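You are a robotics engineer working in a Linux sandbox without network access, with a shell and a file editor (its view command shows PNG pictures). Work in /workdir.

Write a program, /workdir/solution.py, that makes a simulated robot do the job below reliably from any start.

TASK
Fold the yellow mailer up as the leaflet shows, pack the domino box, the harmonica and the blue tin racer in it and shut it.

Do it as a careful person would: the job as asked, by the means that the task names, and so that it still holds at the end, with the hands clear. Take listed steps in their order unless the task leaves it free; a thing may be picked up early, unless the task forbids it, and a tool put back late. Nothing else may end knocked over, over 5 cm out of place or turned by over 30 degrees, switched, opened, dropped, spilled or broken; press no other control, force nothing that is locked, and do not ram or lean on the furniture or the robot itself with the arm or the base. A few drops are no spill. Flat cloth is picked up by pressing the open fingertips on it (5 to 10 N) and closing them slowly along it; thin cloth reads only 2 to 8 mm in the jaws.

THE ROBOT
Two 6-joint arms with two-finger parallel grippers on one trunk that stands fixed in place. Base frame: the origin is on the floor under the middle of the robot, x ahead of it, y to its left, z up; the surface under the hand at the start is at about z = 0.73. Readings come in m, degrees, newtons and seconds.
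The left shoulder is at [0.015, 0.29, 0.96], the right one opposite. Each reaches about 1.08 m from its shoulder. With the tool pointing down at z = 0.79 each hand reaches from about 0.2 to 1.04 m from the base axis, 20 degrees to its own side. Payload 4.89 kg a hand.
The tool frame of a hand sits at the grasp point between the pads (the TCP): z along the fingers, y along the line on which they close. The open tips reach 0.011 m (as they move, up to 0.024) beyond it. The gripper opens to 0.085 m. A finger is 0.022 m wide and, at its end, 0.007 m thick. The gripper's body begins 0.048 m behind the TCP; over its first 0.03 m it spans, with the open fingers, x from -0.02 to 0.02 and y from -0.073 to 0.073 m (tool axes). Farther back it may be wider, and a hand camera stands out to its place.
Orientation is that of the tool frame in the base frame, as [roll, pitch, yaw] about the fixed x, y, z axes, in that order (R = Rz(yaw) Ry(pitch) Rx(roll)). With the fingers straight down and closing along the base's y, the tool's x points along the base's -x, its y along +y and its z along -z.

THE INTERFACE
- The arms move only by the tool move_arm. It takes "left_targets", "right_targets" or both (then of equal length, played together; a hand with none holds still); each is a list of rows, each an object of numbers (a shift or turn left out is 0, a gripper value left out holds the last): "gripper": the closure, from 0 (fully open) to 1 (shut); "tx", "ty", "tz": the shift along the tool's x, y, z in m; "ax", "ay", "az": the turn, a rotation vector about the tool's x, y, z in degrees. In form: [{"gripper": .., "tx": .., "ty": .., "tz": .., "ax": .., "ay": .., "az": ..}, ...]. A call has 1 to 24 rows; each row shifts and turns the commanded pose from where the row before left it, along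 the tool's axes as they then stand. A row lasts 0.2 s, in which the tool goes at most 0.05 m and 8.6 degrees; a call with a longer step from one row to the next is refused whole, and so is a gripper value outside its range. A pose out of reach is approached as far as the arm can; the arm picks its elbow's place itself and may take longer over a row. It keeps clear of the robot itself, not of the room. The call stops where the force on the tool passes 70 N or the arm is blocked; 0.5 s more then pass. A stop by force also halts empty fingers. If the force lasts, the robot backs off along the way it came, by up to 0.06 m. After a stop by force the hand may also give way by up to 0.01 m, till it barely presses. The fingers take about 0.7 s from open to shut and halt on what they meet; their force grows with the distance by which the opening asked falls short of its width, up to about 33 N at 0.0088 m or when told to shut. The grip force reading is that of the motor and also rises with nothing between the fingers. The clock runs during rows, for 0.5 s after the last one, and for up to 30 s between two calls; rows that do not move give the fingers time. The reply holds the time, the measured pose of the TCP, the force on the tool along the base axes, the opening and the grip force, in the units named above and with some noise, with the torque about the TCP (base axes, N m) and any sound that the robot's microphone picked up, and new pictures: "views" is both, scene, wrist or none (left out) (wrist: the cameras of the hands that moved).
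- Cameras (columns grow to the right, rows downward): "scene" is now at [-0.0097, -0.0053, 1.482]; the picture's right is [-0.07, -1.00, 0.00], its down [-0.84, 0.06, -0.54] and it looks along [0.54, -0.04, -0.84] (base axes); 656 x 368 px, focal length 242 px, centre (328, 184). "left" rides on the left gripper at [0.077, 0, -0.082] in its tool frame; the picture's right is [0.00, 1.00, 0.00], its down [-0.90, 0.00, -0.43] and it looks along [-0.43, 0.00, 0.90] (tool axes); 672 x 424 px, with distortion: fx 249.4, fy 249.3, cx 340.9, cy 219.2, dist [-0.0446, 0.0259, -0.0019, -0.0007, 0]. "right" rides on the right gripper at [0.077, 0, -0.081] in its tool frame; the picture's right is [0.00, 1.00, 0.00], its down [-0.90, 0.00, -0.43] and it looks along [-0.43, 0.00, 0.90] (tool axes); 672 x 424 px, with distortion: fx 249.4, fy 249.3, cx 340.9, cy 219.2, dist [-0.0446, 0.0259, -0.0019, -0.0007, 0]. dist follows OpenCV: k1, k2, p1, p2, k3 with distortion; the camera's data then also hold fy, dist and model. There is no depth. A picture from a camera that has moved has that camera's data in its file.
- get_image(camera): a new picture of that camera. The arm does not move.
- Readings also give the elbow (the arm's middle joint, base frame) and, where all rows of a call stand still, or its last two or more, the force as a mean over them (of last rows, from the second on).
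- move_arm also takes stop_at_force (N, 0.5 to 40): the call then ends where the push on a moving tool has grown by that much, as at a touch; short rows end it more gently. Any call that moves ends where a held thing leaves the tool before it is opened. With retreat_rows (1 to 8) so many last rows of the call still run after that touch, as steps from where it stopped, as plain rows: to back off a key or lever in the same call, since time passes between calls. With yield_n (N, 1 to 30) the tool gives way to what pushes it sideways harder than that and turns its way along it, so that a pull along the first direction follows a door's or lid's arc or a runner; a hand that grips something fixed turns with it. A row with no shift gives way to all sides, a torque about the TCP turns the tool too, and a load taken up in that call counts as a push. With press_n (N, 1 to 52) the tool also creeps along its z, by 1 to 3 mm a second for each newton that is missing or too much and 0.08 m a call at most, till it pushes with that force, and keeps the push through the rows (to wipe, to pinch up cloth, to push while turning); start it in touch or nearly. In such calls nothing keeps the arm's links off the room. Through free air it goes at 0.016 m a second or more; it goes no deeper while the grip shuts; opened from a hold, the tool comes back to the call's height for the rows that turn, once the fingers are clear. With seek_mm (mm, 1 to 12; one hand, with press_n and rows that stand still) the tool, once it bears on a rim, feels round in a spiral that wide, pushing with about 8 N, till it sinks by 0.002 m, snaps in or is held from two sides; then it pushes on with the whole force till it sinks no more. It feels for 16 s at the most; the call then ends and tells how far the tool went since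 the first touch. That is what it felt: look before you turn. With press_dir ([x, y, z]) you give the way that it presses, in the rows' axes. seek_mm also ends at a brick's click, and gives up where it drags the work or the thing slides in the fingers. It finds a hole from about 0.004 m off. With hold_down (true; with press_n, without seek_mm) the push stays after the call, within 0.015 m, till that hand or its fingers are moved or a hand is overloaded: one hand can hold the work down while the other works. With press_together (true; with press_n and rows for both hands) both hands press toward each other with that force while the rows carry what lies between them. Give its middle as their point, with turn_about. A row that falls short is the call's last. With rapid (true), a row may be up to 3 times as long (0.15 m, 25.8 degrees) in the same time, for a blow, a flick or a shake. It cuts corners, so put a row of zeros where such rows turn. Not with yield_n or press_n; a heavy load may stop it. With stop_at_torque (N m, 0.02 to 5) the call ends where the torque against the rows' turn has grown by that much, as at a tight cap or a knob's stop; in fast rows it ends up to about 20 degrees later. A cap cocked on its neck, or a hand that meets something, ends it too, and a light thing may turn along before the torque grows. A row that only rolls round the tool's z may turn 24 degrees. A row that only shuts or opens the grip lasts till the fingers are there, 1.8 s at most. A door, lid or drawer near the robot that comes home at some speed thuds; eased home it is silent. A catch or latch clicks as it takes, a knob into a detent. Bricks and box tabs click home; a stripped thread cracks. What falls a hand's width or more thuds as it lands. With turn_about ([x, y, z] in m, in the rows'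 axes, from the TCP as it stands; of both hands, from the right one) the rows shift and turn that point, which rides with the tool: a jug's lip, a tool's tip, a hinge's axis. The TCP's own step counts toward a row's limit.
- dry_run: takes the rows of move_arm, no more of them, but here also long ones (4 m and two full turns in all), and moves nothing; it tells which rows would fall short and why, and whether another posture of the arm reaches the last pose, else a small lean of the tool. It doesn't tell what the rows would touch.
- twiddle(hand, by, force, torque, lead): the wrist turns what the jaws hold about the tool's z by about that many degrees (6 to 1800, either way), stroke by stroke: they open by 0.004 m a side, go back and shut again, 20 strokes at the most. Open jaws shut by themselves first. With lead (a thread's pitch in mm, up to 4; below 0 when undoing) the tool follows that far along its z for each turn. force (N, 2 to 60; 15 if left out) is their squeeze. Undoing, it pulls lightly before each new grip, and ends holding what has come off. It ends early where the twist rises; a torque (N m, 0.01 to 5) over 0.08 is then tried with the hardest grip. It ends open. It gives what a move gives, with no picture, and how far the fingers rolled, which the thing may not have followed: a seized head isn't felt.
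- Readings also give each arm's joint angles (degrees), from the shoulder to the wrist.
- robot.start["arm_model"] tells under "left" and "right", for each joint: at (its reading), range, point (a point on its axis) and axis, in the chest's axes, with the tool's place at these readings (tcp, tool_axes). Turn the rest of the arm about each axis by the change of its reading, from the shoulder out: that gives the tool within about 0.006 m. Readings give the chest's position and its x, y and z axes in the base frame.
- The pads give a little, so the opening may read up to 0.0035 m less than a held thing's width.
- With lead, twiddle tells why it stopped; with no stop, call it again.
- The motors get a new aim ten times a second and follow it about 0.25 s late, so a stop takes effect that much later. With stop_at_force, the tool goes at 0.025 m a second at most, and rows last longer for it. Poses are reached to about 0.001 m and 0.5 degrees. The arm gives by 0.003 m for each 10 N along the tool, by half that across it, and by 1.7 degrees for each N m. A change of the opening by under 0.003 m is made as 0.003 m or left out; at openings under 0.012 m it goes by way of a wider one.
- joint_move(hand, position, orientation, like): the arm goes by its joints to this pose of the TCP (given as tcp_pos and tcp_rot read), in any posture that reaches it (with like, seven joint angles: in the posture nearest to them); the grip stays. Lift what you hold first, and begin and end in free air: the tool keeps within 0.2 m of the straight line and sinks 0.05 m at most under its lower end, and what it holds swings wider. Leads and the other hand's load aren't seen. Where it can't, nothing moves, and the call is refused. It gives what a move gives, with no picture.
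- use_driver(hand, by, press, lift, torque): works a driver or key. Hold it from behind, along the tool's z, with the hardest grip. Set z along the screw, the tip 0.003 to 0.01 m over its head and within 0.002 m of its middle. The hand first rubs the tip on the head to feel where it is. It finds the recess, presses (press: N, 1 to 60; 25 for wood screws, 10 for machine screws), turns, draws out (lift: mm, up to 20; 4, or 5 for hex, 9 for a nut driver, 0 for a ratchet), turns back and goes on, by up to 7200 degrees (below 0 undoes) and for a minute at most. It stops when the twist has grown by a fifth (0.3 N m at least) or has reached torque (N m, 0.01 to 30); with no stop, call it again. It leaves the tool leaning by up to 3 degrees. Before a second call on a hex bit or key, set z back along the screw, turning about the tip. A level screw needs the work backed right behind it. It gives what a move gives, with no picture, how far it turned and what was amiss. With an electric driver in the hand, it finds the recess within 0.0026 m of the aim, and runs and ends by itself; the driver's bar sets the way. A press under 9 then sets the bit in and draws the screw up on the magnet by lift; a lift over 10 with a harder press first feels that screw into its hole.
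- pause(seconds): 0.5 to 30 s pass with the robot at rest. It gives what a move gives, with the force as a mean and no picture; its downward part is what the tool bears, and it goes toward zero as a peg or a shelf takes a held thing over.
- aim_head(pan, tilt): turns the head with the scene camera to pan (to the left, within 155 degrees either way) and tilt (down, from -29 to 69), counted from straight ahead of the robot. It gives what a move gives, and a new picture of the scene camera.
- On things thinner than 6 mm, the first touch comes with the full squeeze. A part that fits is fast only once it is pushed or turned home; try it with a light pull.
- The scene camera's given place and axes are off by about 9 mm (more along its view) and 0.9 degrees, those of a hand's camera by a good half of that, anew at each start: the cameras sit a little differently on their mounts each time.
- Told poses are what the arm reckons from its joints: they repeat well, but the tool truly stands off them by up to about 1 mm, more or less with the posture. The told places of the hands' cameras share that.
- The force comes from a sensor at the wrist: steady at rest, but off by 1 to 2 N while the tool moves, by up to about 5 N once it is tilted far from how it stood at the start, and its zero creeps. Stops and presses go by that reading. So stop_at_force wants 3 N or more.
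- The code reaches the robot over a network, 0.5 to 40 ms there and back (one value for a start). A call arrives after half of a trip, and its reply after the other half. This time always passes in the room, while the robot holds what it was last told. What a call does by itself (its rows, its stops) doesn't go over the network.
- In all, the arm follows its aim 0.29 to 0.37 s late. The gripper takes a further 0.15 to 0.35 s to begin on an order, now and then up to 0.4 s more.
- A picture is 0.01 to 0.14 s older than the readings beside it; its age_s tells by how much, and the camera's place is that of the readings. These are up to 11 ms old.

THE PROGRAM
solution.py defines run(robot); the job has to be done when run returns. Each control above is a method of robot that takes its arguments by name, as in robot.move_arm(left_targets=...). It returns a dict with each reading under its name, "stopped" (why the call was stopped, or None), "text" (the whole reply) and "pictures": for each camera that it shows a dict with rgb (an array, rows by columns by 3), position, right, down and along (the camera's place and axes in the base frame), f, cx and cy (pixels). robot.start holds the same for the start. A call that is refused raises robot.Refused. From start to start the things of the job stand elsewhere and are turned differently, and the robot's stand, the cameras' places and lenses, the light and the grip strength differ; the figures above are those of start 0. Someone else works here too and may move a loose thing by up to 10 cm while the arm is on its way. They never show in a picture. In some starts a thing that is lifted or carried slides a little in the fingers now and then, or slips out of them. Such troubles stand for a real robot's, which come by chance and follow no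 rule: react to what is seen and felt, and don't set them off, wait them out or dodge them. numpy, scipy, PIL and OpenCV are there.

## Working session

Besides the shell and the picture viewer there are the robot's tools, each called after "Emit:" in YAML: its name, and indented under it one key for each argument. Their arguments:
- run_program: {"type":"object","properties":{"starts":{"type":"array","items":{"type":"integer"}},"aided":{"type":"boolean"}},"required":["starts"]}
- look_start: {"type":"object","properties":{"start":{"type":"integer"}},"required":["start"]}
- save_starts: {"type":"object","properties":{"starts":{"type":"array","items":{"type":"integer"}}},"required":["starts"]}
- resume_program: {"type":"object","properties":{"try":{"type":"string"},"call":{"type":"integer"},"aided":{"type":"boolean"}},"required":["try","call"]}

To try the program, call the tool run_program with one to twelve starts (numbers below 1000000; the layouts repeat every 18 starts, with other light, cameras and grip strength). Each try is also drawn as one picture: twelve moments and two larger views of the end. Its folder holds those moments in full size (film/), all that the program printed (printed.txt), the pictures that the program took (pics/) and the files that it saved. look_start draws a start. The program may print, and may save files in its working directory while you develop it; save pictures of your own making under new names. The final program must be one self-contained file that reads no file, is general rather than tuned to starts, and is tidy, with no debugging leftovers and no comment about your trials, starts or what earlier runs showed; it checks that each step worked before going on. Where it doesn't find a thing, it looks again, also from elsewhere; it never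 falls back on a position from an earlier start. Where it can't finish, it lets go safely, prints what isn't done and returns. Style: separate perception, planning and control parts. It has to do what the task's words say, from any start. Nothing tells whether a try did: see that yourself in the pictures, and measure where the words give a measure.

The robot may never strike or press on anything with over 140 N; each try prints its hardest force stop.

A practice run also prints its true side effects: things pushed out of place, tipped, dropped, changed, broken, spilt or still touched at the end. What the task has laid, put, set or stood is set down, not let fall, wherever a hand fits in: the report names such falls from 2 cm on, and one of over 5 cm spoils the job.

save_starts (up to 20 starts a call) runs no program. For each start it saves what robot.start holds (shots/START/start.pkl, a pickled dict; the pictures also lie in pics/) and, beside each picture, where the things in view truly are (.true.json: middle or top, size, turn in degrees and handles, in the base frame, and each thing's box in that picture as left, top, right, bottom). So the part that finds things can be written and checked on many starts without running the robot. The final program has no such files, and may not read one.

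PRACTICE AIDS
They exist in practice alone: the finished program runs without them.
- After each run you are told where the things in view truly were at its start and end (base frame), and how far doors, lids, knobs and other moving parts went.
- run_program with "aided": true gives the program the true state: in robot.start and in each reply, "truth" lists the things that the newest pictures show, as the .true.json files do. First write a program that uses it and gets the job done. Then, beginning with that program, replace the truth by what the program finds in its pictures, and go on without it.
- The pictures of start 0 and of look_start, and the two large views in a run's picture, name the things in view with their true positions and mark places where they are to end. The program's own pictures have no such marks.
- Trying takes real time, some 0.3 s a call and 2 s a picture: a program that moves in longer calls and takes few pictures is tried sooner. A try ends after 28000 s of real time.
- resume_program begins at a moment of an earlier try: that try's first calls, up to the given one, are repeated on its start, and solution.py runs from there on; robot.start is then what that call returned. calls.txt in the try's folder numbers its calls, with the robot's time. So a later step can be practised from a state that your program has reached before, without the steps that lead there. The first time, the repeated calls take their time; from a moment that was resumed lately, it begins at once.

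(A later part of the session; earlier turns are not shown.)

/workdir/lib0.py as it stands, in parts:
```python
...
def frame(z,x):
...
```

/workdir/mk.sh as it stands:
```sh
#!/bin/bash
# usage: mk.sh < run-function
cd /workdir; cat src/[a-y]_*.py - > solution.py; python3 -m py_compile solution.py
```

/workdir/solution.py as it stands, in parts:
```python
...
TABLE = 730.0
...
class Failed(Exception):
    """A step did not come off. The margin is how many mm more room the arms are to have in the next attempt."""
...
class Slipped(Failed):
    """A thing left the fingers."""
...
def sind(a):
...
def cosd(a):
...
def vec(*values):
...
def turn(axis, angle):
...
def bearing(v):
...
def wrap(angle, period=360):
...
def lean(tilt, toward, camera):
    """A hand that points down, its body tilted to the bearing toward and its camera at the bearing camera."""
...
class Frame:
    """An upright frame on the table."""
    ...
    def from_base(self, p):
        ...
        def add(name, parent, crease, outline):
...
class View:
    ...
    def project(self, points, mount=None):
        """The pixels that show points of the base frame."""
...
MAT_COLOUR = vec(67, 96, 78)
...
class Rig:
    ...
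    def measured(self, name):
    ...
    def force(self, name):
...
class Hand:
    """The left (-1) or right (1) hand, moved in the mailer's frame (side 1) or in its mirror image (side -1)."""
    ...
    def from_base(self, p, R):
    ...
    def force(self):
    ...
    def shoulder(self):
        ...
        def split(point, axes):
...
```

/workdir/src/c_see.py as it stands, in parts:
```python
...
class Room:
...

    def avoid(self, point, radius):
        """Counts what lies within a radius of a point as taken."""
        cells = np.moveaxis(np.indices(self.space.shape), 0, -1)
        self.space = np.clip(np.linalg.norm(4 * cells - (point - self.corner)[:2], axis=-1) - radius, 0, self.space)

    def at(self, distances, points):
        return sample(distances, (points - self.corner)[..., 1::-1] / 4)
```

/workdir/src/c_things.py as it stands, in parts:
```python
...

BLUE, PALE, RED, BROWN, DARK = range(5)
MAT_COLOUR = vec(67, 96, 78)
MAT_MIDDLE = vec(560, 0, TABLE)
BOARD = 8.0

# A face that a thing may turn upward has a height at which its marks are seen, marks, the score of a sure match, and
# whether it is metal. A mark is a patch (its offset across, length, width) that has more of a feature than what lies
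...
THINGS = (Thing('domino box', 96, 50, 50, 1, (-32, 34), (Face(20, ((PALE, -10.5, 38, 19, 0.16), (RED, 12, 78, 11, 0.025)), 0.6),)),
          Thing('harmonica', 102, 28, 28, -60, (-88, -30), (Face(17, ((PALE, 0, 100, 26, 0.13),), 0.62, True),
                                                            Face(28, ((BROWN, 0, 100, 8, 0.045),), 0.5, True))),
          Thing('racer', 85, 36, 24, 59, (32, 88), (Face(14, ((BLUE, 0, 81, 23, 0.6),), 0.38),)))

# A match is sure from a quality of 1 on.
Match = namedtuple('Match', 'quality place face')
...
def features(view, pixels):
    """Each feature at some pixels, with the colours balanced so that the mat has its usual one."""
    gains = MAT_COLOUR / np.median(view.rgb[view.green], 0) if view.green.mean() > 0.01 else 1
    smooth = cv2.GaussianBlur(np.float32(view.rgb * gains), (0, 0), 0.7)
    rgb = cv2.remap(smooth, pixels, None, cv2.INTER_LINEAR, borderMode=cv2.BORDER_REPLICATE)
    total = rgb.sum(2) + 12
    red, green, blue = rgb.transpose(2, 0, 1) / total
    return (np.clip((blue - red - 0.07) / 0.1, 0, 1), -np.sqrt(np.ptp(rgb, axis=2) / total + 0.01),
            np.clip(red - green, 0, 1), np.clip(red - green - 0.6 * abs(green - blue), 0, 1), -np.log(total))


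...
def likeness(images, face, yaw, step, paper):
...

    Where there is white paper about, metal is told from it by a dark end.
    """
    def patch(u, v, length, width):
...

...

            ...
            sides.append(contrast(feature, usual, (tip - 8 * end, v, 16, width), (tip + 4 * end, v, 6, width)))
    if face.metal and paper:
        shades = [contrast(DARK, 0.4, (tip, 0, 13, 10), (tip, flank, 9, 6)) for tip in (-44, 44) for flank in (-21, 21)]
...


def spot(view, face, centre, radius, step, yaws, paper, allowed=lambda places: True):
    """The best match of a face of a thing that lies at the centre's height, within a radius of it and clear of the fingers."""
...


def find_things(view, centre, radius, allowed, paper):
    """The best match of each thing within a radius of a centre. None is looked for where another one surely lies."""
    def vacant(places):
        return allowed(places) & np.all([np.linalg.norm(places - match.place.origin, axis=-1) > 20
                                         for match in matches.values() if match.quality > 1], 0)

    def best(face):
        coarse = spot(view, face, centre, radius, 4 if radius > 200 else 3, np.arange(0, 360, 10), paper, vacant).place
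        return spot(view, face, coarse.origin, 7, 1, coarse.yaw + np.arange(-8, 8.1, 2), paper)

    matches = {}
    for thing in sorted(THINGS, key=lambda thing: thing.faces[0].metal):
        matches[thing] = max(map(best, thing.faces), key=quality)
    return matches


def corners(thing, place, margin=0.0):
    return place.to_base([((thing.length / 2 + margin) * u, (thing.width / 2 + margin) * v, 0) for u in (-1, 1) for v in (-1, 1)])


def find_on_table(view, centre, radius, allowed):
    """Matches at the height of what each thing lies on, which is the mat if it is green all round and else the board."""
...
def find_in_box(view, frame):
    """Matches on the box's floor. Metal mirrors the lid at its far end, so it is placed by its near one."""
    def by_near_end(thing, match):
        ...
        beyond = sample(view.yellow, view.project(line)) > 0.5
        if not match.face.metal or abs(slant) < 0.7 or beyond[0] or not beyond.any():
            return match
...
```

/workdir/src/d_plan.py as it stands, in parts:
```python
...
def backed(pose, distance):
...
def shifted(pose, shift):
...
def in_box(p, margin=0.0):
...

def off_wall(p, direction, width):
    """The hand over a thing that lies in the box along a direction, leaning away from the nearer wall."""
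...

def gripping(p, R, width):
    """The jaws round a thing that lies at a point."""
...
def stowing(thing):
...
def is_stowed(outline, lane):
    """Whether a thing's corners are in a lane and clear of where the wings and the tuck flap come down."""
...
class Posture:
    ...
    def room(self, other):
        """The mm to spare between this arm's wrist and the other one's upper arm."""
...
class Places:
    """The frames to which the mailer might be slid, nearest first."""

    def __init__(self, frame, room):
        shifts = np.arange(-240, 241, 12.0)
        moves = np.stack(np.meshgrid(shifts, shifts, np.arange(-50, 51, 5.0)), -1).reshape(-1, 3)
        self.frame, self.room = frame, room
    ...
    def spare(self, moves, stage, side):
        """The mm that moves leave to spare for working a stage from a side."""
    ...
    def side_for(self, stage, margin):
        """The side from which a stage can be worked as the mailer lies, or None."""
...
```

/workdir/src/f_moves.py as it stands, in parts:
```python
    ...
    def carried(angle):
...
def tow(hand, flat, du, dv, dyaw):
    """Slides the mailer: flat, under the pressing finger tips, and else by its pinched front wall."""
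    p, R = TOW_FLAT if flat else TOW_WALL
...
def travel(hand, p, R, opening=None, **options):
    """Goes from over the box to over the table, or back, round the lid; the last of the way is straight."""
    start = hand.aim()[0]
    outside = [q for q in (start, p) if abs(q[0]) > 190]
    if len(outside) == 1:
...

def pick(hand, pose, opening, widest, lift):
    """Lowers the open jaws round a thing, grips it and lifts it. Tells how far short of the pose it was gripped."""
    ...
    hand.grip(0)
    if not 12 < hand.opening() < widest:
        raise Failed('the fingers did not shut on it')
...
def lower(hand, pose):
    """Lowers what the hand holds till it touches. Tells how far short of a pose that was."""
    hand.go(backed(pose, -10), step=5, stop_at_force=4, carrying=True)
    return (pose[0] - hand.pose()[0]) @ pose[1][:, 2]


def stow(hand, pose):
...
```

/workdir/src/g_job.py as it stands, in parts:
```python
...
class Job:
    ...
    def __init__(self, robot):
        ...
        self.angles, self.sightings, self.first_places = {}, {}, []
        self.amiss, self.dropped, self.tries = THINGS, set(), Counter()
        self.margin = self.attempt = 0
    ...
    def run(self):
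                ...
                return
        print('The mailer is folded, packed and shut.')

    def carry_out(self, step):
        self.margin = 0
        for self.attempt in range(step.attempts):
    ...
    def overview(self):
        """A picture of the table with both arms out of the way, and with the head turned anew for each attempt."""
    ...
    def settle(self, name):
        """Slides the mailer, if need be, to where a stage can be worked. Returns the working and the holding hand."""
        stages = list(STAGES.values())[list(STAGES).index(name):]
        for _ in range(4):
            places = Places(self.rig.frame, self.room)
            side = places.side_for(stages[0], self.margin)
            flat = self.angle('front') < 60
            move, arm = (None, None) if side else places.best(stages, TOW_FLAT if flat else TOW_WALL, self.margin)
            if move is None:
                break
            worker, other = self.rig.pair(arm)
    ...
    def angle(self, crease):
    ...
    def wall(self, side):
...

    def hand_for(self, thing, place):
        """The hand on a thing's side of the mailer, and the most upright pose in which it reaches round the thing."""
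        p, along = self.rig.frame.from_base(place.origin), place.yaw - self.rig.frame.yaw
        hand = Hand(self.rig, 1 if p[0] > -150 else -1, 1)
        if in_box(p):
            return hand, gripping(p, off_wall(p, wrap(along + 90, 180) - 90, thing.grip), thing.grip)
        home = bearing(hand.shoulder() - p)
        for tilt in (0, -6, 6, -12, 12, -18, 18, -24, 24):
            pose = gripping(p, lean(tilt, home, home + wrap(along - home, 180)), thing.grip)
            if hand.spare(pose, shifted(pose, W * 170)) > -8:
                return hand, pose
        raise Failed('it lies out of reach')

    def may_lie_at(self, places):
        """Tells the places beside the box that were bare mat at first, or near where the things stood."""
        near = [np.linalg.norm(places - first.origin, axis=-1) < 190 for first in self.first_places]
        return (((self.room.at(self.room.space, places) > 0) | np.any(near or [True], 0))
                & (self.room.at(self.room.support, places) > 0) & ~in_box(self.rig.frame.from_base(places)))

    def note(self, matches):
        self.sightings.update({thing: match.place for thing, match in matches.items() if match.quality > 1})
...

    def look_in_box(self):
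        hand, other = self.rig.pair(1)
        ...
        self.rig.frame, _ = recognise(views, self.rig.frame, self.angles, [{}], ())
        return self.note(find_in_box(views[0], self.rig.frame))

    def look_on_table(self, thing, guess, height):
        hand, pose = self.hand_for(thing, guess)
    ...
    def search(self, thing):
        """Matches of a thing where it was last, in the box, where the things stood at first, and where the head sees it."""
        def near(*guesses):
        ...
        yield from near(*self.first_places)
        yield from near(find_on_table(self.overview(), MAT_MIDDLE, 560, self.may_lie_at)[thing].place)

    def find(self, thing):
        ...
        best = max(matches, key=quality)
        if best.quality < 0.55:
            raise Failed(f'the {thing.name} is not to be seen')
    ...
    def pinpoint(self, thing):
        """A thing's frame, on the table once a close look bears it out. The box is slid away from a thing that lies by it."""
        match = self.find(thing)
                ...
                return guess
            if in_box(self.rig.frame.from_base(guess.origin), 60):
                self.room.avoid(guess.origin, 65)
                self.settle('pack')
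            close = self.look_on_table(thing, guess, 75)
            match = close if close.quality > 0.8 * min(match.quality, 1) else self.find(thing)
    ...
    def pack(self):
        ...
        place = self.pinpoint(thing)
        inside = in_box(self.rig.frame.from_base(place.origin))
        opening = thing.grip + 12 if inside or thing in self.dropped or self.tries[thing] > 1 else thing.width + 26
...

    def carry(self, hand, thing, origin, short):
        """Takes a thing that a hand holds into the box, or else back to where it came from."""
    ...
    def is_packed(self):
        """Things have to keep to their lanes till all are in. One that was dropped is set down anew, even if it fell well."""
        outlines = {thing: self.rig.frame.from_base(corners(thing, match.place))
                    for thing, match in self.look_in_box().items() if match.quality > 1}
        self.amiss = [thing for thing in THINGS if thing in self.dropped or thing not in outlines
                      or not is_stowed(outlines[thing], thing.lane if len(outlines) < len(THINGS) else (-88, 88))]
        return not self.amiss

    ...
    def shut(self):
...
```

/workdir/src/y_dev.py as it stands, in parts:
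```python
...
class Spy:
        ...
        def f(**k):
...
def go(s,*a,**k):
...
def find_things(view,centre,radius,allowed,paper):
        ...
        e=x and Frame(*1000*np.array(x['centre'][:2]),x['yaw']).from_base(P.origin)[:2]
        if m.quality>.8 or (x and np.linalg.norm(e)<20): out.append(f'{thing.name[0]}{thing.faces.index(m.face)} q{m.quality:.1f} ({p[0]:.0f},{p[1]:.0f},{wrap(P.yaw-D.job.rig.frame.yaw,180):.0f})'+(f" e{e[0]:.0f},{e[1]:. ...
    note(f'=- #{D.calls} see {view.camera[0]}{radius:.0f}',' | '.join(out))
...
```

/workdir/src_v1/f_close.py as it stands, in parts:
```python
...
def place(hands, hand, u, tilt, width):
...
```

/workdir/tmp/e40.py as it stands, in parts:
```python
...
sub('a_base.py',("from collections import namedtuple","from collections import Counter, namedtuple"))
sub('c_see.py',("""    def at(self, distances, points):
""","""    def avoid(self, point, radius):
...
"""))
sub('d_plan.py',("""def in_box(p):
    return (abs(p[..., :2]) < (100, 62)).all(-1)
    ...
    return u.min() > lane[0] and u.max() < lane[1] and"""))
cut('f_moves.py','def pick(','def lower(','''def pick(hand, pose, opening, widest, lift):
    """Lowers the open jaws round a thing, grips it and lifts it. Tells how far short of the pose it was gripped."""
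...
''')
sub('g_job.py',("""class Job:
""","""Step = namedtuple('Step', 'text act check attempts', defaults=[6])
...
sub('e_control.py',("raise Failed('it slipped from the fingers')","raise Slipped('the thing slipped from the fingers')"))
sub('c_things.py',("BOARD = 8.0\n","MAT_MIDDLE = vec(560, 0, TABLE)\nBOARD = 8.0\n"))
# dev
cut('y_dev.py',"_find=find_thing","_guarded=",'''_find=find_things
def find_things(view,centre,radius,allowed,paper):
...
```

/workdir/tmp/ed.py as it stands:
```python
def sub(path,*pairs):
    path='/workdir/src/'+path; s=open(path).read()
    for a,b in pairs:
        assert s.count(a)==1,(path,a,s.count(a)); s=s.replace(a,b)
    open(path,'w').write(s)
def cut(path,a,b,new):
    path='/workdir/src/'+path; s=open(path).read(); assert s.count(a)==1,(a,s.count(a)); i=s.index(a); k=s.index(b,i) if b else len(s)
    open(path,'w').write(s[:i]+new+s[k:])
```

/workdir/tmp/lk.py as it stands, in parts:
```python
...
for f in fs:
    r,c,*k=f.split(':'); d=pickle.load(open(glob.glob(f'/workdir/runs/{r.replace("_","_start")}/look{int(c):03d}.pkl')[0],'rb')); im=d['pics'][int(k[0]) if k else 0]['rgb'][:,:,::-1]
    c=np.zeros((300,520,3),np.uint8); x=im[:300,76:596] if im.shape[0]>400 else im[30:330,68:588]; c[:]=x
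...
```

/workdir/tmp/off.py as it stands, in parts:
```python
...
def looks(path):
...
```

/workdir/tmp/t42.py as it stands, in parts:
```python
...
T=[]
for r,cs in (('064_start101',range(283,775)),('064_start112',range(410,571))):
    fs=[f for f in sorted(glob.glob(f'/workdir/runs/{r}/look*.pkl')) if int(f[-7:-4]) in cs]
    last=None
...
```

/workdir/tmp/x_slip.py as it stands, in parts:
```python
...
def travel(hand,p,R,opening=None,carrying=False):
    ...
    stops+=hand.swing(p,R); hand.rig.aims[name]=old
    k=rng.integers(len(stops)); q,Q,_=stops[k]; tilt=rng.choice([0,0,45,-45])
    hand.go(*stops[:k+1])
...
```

View /workdir/tmp/a.png

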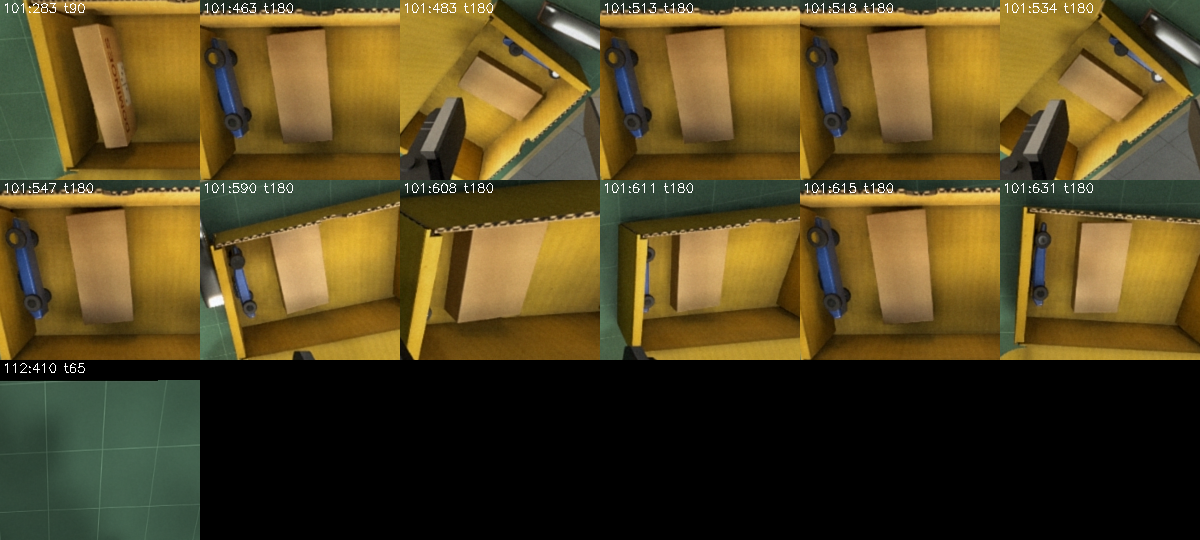

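```bash
cd /workdir/tmp; cp -r ../src ../src_v3; cat > e1.py <<'P'
from ed import *
sub('c_things.py',
("BLUE, PALE, RED, BROWN, DARK = range(5)","BLUE, PALE, RED, BROWN, TAN, DARK = range(6)"),
("""            np.clip(red - green, 0, 1), np.clip(red - green - 0.6 * abs(green - blue), 0, 1), -np.log(total))""",
"""            np.clip(red - green, 0, 1), np.clip(red - green - 0.6 * abs(green - blue), 0, 1),
            np.exp(-((red - blue - 0.22) / 0.09) ** 2), -np.log(total))"""),
("def spot(view, face, centre, radius, step, yaws, paper, allowed=lambda places: True):","def spot(view, face, centre, radius, step, yaws, paper, allowed):"),
)
cut('c_things.py','# A face that a thing may turn','# A match is sure','''# A thing has a length, a width, a width where it is gripped, a place along U in the box, and a lane there.
Thing = namedtuple('Thing', 'name length width grip slot lane')
DOMINO, HARMONICA, RACER = THINGS = (Thing('domino box', 96, 50, 50, 1, (-32, 34)),
                                     Thing('harmonica', 102, 28, 28, -60, (-88, -30)),
                                     Thing('racer', 85, 36, 24, 59, (32, 88)))

# A face that a thing may turn upward has a height at which its marks are seen, the score of a sure match, and marks.
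# A mark is a patch (its offset across, length, width) that has more of a feature than what lies on each side of it,
# by about the contrast given. The faces that are least easily mistaken come first.
Face = namedtuple('Face', 'thing top sure marks')
FACES = (Face(DOMINO, 20, 0.6, [(PALE, -10.5, 38, 19, 0.16), (RED, 12, 78, 11, 0.025)]),
         Face(RACER, 14, 0.38, [(BLUE, 0, 81, 23, 0.6)]),
         Face(DOMINO, 20, 0.6, [(TAN, 0, 94, 48, 0.5)]),
         Face(HARMONICA, 17, 0.62, [(PALE, 0, 100, 26, 0.13)]),
         Face(HARMONICA, 28, 0.5, [(BROWN, 0, 100, 8, 0.045)]))

''')
sub('c_things.py',("Where there is white paper about, metal is told from it by a dark end.","Where there is white paper about, the harmonica is told from it by a dark end."),
("if face.metal and paper:","if face.thing is HARMONICA and paper:"),
("Metal mirrors the lid at its far end","The harmonica mirrors the lid at its far end"),
("if not match.face.metal or abs(slant)","if thing is not HARMONICA or abs(slant)"))
cut('c_things.py','    def vacant(places):','def corners','''    def vacant(places):
        taken = [(abs(match.place.from_base(places)[..., :2]) < (thing.length / 2, thing.width / 2 + 4)).all(-1)
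                 for thing, match in matches.items() if match.quality > 1]
        return allowed(places) & ~np.any(taken, 0)

    matches = dict.fromkeys(THINGS, Match(-np.inf, None, None))
    for face in FACES:
        if matches[face.thing].quality <= 1:
            coarse = spot(view, face, centre, radius, 4 if radius > 200 else 3, np.arange(0, 360, 10), paper, vacant).place
            fine = spot(view, face, coarse.origin, 7, 1, coarse.yaw + np.arange(-8, 8.1, 2), paper, vacant)
            matches[face.thing] = max(matches[face.thing], fine, key=quality)
    return matches


''')
# planning
cut('d_plan.py','def off_wall(','def gripping','''def behind_box(p):
    return (abs(p[..., 0]) < 170) & (p[..., 1] > 0) & ~in_box(p)


def off_wall(p, direction, width):
    """The hand over a thing that lies along a direction, leaning away from a wall of the box that is near its fingers."""
    across, steps = vec(-sind(direction), cosd(direction), 0), np.arange(-100, 101.0)
    line = p + across * steps[:, None]
    gap = min(steps[in_box(line, 5) & ~in_box(line, -5.5)], key=abs, default=100)
    tilt = np.clip(np.degrees(np.arctan((width / 2 + 40 - abs(gap)) / 59)), 0, 25)
    return lean(tilt, bearing(-across * np.sign(gap)), direction)


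''')
sub('d_plan.py',("return (abs(p[..., 0]) < 170) & (p[..., 1] > 0) & ~in_box(p)","return (abs(p[..., 0]) < 170) & (p[..., 1] > 62)"),
('''    """The frames to which the mailer might be slid, nearest first."""

    def __init__(self, frame, room):''','''    """The frames to which the mailer might be slid, turning it by up to a swing, nearest first."""

    def __init__(self, frame, room, swing=0):'''),("np.arange(-50, 51, 5.0)","np.arange(-swing, swing + 1, 5.0)"))
cut('c_see.py','    def avoid(','    def at(self, distances','')
# control
sub('f_moves.py',('''    for _ in range(4):
        hand.go((aim, R), step=2.5)
        missing = force - hand.force()[2]
''','''    missing = np.inf
    for _ in range(4):
        hand.go((aim, R), step=2.5)
        missing = min(missing, force - hand.force()[2])
'''),
('''"""Slides the mailer: flat, under the pressing finger tips, and else by its pinched front wall."""''','''"""Slides the mailer: flat, under the pressing finger tips, which cannot turn it, and else by its pinched front wall."""'''),
("outside = [q for q in (start, p) if abs(q[0]) > 190]","outside = [q for q in (start, p) if abs(q[0]) > 190 or q[1] > 90]"),
("def pick(hand, pose, opening, widest, lift):","def pick(hand, thing, pose, opening, lift):"),
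("if not 12 < hand.opening() < widest:","if not thing.grip - 12 < hand.opening() < thing.width + 5:"),
('''    hand.go(backed(pose, -10), step=5, stop_at_force=4, carrying=True)
''','''    hand.go(backed(pose, -10), step=5, stop_at_force=4, carrying=True)
    if hand.opening() < 12:
        raise Slipped('the thing is no longer between the fingers')
'''))
# job
sub('g_job.py',("self.amiss, self.dropped, self.tries = THINGS, set(), Counter()","self.amiss, self.carried, self.dropped, self.tries = THINGS, set(), set(), Counter()"),
("""        print('The mailer is folded, packed and shut.')
""","""        print('The mailer is folded, packed and shut.')
        for thing in self.dropped:
            print(f'The {thing.name} fell into it and could not be set down anew.')
"""),
("""            places = Places(self.rig.frame, self.room)
            side = places.side_for(stages[0], self.margin)
            flat = self.angle('front') < 60
""","""            flat = self.angle('front') < 60
            places = Places(self.rig.frame, self.room, 0 if flat else 50)
            side = places.side_for(stages[0], self.margin)
"""))
cut('g_job.py','    def hand_for(','    def note(','''    def hand_for(self, thing, place):
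        """The hand on a thing's side of the mailer, and the most upright pose in which it reaches round the thing."""
        p, along = self.rig.frame.from_base(place.origin), place.yaw - self.rig.frame.yaw
        hand = Hand(self.rig, 1 if p[0] > -150 else -1, 1)
        home = -90 if in_box(p, 40) else bearing(hand.shoulder() - p)
        R = off_wall(p, home + wrap(along - home, 180), thing.grip)
        for tilt in (0, -6, 6, -12, 12, -18, 18, -24, 24):
            pose = gripping(p, turn([-sind(home), cosd(home), 0], tilt) @ R, thing.grip)
            if in_box(p) or hand.spare(pose, shifted(pose, W * 170)) > -8:
                return hand, pose
        raise Failed('it lies out of reach')

    def may_lie_at(self, places):
        """Tells the places on the mat beside the box that were bare at first, or near where the things stood."""
        p, near = self.rig.frame.from_base(places), [np.linalg.norm(places - first.origin, axis=-1) < 190 for first in self.first_places]
        return (((self.room.at(self.room.space, places) > 25) | np.any(near or [True], 0))
                & (self.room.at(self.room.support, places) > 0) & ~in_box(p) & ~behind_box(p))

''')
cut('g_job.py','    def note(','    def look_in_box','''    def note(self, matches, things=THINGS):
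        self.sightings.update({thing: matches[thing].place for thing in things if matches[thing].quality > 1})
        return matches

''')
sub('g_job.py',("return self.note(find_in_box(views[0], self.rig.frame))","return self.note(find_in_box(views[0], self.rig.frame), self.carried)"),
("        yield from near(find_on_table(self.overview(), MAT_MIDDLE, 560, self.may_lie_at)[thing].place)\n",
"""        hints = find_on_table(self.overview(), MAT_MIDDLE, 560, self.may_lie_at).values()
        yield from near(*[hint.place for hint in hints if hint.quality > 0.9])
"""),
("and where the head sees it.","and where the head sees things."),
("best.quality < 0.55","best.quality < 0.75"),
(" The box is slid away from a thing that lies by it.",""),
("""            if in_box(self.rig.frame.from_base(guess.origin), 60):
                self.room.avoid(guess.origin, 65)
                self.settle('pack')
""",""))
cut('g_job.py','        inside = in_box(self.rig.frame.from_base(place.origin))','    def carry(self','''        lift = 95 if in_box(self.rig.frame.from_base(place.origin), 100) else 55
        opening = thing.grip + 12 if thing in self.carried or self.tries[thing] > 1 else thing.width + 26
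        hand, pose = self.hand_for(thing, place)
        travel(hand, *backed(pose, max(lift, 70)))
        try:
            self.carry(hand, thing, pose, pick(hand, thing, pose, opening, lift))
            self.carried.add(thing)
            self.dropped.discard(thing)
        except Slipped:
            self.carried.add(thing)
            self.dropped.add(thing)
            self.tries[thing] -= 1
            raise
        finally:
            x, y, _ = self.rig.measured(hand.name)[0]
            self.sightings[thing] = Frame(x, y, place.yaw, TABLE + BOARD)

''')
cut('g_job.py','        outlines = {thing: self.rig','        return not self.amiss','''        outlines = {thing: self.rig.frame.from_base(corners(thing, match.place))
                    for thing, match in self.look_in_box().items() if match.quality > 1 and thing in self.carried}
        self.amiss = [thing for thing in THINGS if thing not in outlines or (thing in self.dropped and self.tries[thing] < 5)
                      or not is_stowed(outlines[thing], thing.lane if len(outlines) < len(THINGS) else (-88, 88))]
''')
sub('y_dev.py',("{thing.faces.index(m.face)}","{FACES.index(m.face)}"))
P
python3 e1.py; cd ..; echo "run=dev()" | ./mk.sh; cd tmp; cat > t43.py <<'P'
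from ds import *
import solution as S, multiprocessing as mp
cv2.setNumThreads(1); S.find_things=S._find
for th in THINGS: print(th.name,stowing(th)[0].round(1),np.degrees(np.arccos(-stowing(th)[1][2,2])).round(1))
fs=[f for r in('064_start101','064_start102','064_start105','064_start110','063_start16','063_start3') for f in sorted(glob.glob(f'/workdir/runs/{r}/look*.pkl'))]
def one(f):
    d,vs=looks(f); v=vs[0]; F=Frame(*d['frame']); out=[]
    if 'look_in_box' in d['tag']: M=find_in_box(v,F); k='box'
    elif 'look_on_table' in d['tag']:
        c=v.position+v.axes[2]*(738-v.position[2])/v.axes[2][2]; k='tab'
        M=find_on_table(v,c,150 if v.position[2]>950 else 90,lambda Q:~in_box(F.from_base(Q))&~behind_box(F.from_base(Q)))
    else: return out
    for th,m in M.items():
        P,x=pose(d,th.name); e=np.linalg.norm(P.origin[:2]-m.place.origin[:2]) if P else 999
        inb=bool(P and in_box(F.from_base(P.origin)))
        out.append((k,th.name[0],FACES.index(m.face),e<15,m.quality,f[23:26]+':'+f[-7:-4],e,inb))
    return out
with mp.Pool(os.cpu_count()) as p: R=sum(p.map(one,fs),[])
pickle.dump(R,open('t43.pkl','wb'))
for key in sorted({r[:4] for r in R}):
    r=sorted([x for x in R if x[:4]==key],key=lambda x:x[4],reverse=not key[3])
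    print(key,len(r),np.percentile([x[4] for x in r],[5,50,95]).round(2),[(round(float(x[4]),2),x[5]) for x in r[:3]])
print('missed in box',[(x[1],x[5],round(float(x[4]),2)) for x in R if x[0]=='box' and x[7] and not(x[3] and x[4]>1)][:30])
P
time python3 t43.py
```

```text
domino box [1.  3.  5.1] 0.0
harmonica [-58.3   3.   11.9] 17.9
racer [57.4  3.  11.1] 15.2
('box', 'd', 0, np.False_) 6 [0.3 0.4 0.4] [(0.37, '110:389'), (0.37, '102:268'), (0.37, '110:409')]
('box', 'd', 0, np.True_) 35 [1.4 1.4 1.5] [(1.4, '110:630'), (1.41, '110:515'), (1.41, '110:438')]
('box', 'd', 2, np.False_) 14 [0.8 0.8 1.2] [(1.22, '110:549'), (1.21, '110:545'), (0.81, '101:283')]
('box', 'd', 2, np.True_) 20 [1.4 1.4 1.5] [(1.34, '101:773'), (1.35, '101:750'), (1.36, '101:615')]
('box', 'h', 3, np.False_) 41 [0.3 0.7 1.2] [(1.22, '101:551'), (1.21, '101:677'), (1.21, '101:574')]
('box', 'h', 3, np.True_) 11 [1.4 1.4 1.6] [(1.37, '110:625'), (1.37, '110:612'), (1.38, '110:694')]
('box', 'h', 4, np.False_) 22 [0.4 1.1 1.2] [(1.23, '101:375'), (1.22, '101:313'), (1.21, '101:340')]
('box', 'h', 4, np.True_) 1 [1.3 1.3 1.3] [(1.32, '110:578')]
('box', 'r', 1, np.False_) 43 [0.  0.  0.5] [(0.77, '101:463'), (0.73, '101:496'), (0.53, '101:547')]
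('box', 'r', 1, np.True_) 32 [1.  2.1 2.4] [(0.96, '101:773'), (0.97, '101:615'), (0.98, '101:642')]
('tab', 'd', 0, np.False_) 65 [0.3 0.4 0.6] [(0.77, '101:590'), (0.67, '101:569'), (0.59, '101:390')]
('tab', 'd', 0, np.True_) 14 [1.3 1.4 1.5] [(1.31, '110:393'), (1.34, '105:263'), (1.34, '110:396')]
('tab', 'd', 2, np.False_) 5 [0.3 0.4 0.5] [(0.56, '110:561'), (0.45, '101:417'), (0.41, '101:448')]
('tab', 'h', 3, np.False_) 49 [0.3 0.8 0.9] [(0.94, '101:522'), (0.94, '101:622'), (0.93, '101:681')]
('tab', 'h', 3, np.True_) 35 [1.  1.2 1.3] [(0.84, '105:387'), (0.98, '101:569'), (1.02, '101:483')]
('tab', 'r', 1, np.False_) 40 [0.  0.  0.1] [(0.39, '101:590'), (0.34, '101:631'), (0.07, '101:483')]
('tab', 'r', 1, np.True_) 44 [1.3 2.  2.3] [(0.98, '101:396'), (1.24, '101:393'), (1.3, '110:396')]
missed in box [('d', '101:283', 0.81), ('d', '101:287', 0.81), ('d', '101:313', 0.8), ('d', '101:336', 0.81), ('d', '101:340', 0.81), ('d', '101:351', 0.81), ('d', '101:355', 0.81), ('d', '101:366', 0.8), ('d', '101:375', 0.81), ('d', '101:413', 0.8), ('d', '101:422', 0.8), ('d', '101:441', 0.8), ('r', '101:463', 0.77), ('r', '101:467', 0.98), ('r', '101:496', 0.73), ('r', '101:513', 0.41), ('r', '101:518', 0.98), ('r', '101:547', 0.53), ('r', '101:551', 0.99), ('r', '101:564', 0.45), ('r', '101:574', 0.99), ('r', '101:615', 0.97), ('r', '101:642', 0.98), ('r', '101:646', 0.99), ('r', '101:673', 0.99), ('r', '101:677', 0.99), ('r', '101:707', 1.0), ('r', '101:716', 0.99), ('r', '101:750', 1.0), ('r', '101:773', 0.96)]
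real	1m4.485s
user	1m47.553s
sys	0m1.230s
```

```bash
cd /workdir/tmp; cat > t44.py <<'P'
from ds import *
import solution as S
S.find_things=S._find; T=[]
for a in sys.argv[1:]:
    r,c=a.split(':'); f=glob.glob(f'/workdir/runs/{r.replace("_","_start")}/look{int(c):03d}.pkl')[0]
    d,vs=looks(f); v=vs[0]; F=Frame(*d['frame'])
    if 'look_in_box' in d['tag']: M=find_in_box(v,F)
    else:
        c=v.position+v.axes[2]*(738-v.position[2])/v.axes[2][2]; M=find_on_table(v,c,150 if v.position[2]>950 else 90,lambda Q:~in_box(F.from_base(Q))&~behind_box(F.from_base(Q)))
    im=np.uint8(v.rgb[:,:,::-1]).copy()
    for k,(th,m) in enumerate(M.items()):
        if m.quality>.7:
            px=v.project(corners(th,m.place)[[0,1,3,2]]+W*m.face.top); cv2.polylines(im,[np.int32(px)],True,((0,0,255),(255,0,255),(255,255,0))[k],1); a+=f' {th.name[0]}{FACES.index(m.face)} {m.quality:.2f}'
    im=im[:300,136:536].copy(); cv2.putText(im,a,(2,12),0,.45,(0,0,0),3); cv2.putText(im,a,(2,12),0,.45,(255,255,255),1); T.append(im)
while len(T)%3: T.append(T[0]*0)
cv2.imwrite('a.png',np.vstack([np.hstack(T[i:i+3]) for i in range(0,len(T),3)]))
P
python3 t44.py 064_110:549 064_101:551 064_101:375 064_101:522 064_101:513 064_105:387
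```

```text
(no output)
```

View /workdir/tmp/a.png

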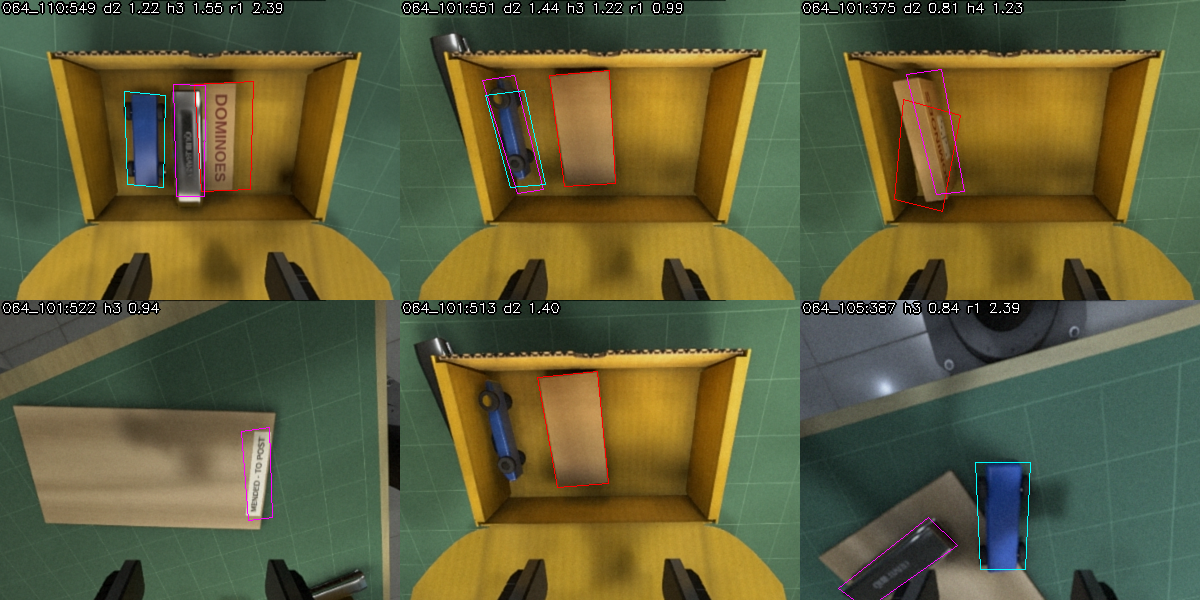

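```bash
cd /workdir/tmp; cat > t45.py <<'P'
from ds import *
import solution as S
fs=[(f'/workdir/runs/064_start101/look{c}.pkl') for c in (463,467,496,513,518,547,551,564,615,773)]
for top,L,Wd,c in((14,81,23,.6),(30,81,13,.6),(30,70,12,.4),(28,76,12,.3),(26,60,12,.3)):
    face=Face(RACER,top,1,[(BLUE,0,L,Wd,c)]); out=[]
    for f in fs:
        d,vs=looks(f); v=vs[0]; F=Frame(*d['frame']); P,x=pose(d,'racer')
        ok=lambda Q:np.ones(Q.shape[:-1],bool)
        co=spot(v,face,vec(*P.origin[:2],732.2),20,3,np.arange(0,180,10),False,ok).place; m=spot(v,face,co.origin,7,1,co.yaw+np.arange(-8,8.1,2),False,ok)
        out.append('%.2f(%.0f,%.0f)'%(m.quality,*P.from_base(m.place.origin)[:2]))
    print(top,L,Wd,c,' '.join(out))
for f in fs[2:5]:
    d,vs=looks(f); v=vs[0]; P,x=pose(d,'racer'); g=MAT_COLOUR/np.median(v.rgb[v.green],0); px=v.project(P.origin+W*30).astype(int); print(g.round(2),(v.rgb[px[1]-2:px[1]+3,px[0]-2:px[0]+3].mean((0,1))*g).round(),d['tag'])
P
python3 t45.py
```

```text
14 81 23 0.6 0.38(-14,6) 0.38(-14,2) 0.39(-14,6) 0.39(-13,1) 0.37(-14,6) 0.38(-14,5) 0.39(-14,2) 0.39(-14,7) 0.37(-14,7) 0.37(-14,7)
30 81 13 0.6 0.46(-12,-2) 0.44(-12,-3) 0.45(-12,-2) 0.46(-12,-2) 0.44(-12,-2) 0.44(-12,-2) 0.47(-12,-2) 0.46(-12,-2) 0.47(-12,-3) 0.46(-12,-2)
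30 70 12 0.4 0.77(-10,-3) 0.75(-10,-2) 0.78(-10,-2) 0.77(-10,-2) 0.75(-10,-2) 0.77(-11,-2) 0.76(-11,-2) 0.78(-10,-2) 0.75(-10,-3) 0.74(-10,-3)
28 76 12 0.3 0.86(-11,-2) 0.85(-12,-2) 0.87(-12,-1) 0.86(-11,-2) 0.84(-12,-2) 0.86(-12,-1) 0.86(-12,-1) 0.86(-12,-1) 0.84(-12,-2) 0.83(-12,-2)
26 60 12 0.3 0.88(-14,-1) 0.87(-14,-1) 0.89(-14,-1) 0.88(-13,-1) 0.87(-13,-1) 0.88(-14,0) 0.88(-14,0) 0.88(-13,-0) 0.86(-14,-1) 0.85(-14,-0)
[0.9 0.9 1. ] [ 38.  58. 109.] ['look_in_box', 'is_packed', 'a', 'guarded']
[0.9 0.9 1. ] [ 37.  59. 110.] ['look_in_box', 'is_packed', 'a', 'guarded']
[0.9 0.9 1. ] [ 39.  60. 109.] ['look_in_box', 'search', 'find', 'pinpoint']
```

```bash
cd /workdir/tmp; python3 - <<'P'
from ed import *
sub('c_things.py',("""         Face(DOMINO, 20, 0.6, [(TAN""","""         Face(RACER, 28, 0.65, [(BLUE, 0, 76, 12, 0.3)]),
         Face(DOMINO, 20, 0.6, [(TAN"""))
s=open('x_slip.py').read()
s=s.replace("k=rng.integers(len(stops)); q,Q,_=stops[k]; tilt=rng.choice([0,0,45,-45])","k=rng.integers(len(stops) if rng.random()<.35 else min(4,len(stops))); q,Q,_=stops[k]; tilt=rng.choice([0,0,0,35,-35])")
open('x_slip.py','w').write(s)
P
cd ..; (cat tmp/x_slip.py; echo "run=dev()") | ./mk.sh; python3 -m pyflakes solution.py 2>/dev/null | head
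```

```text
(no output)
```

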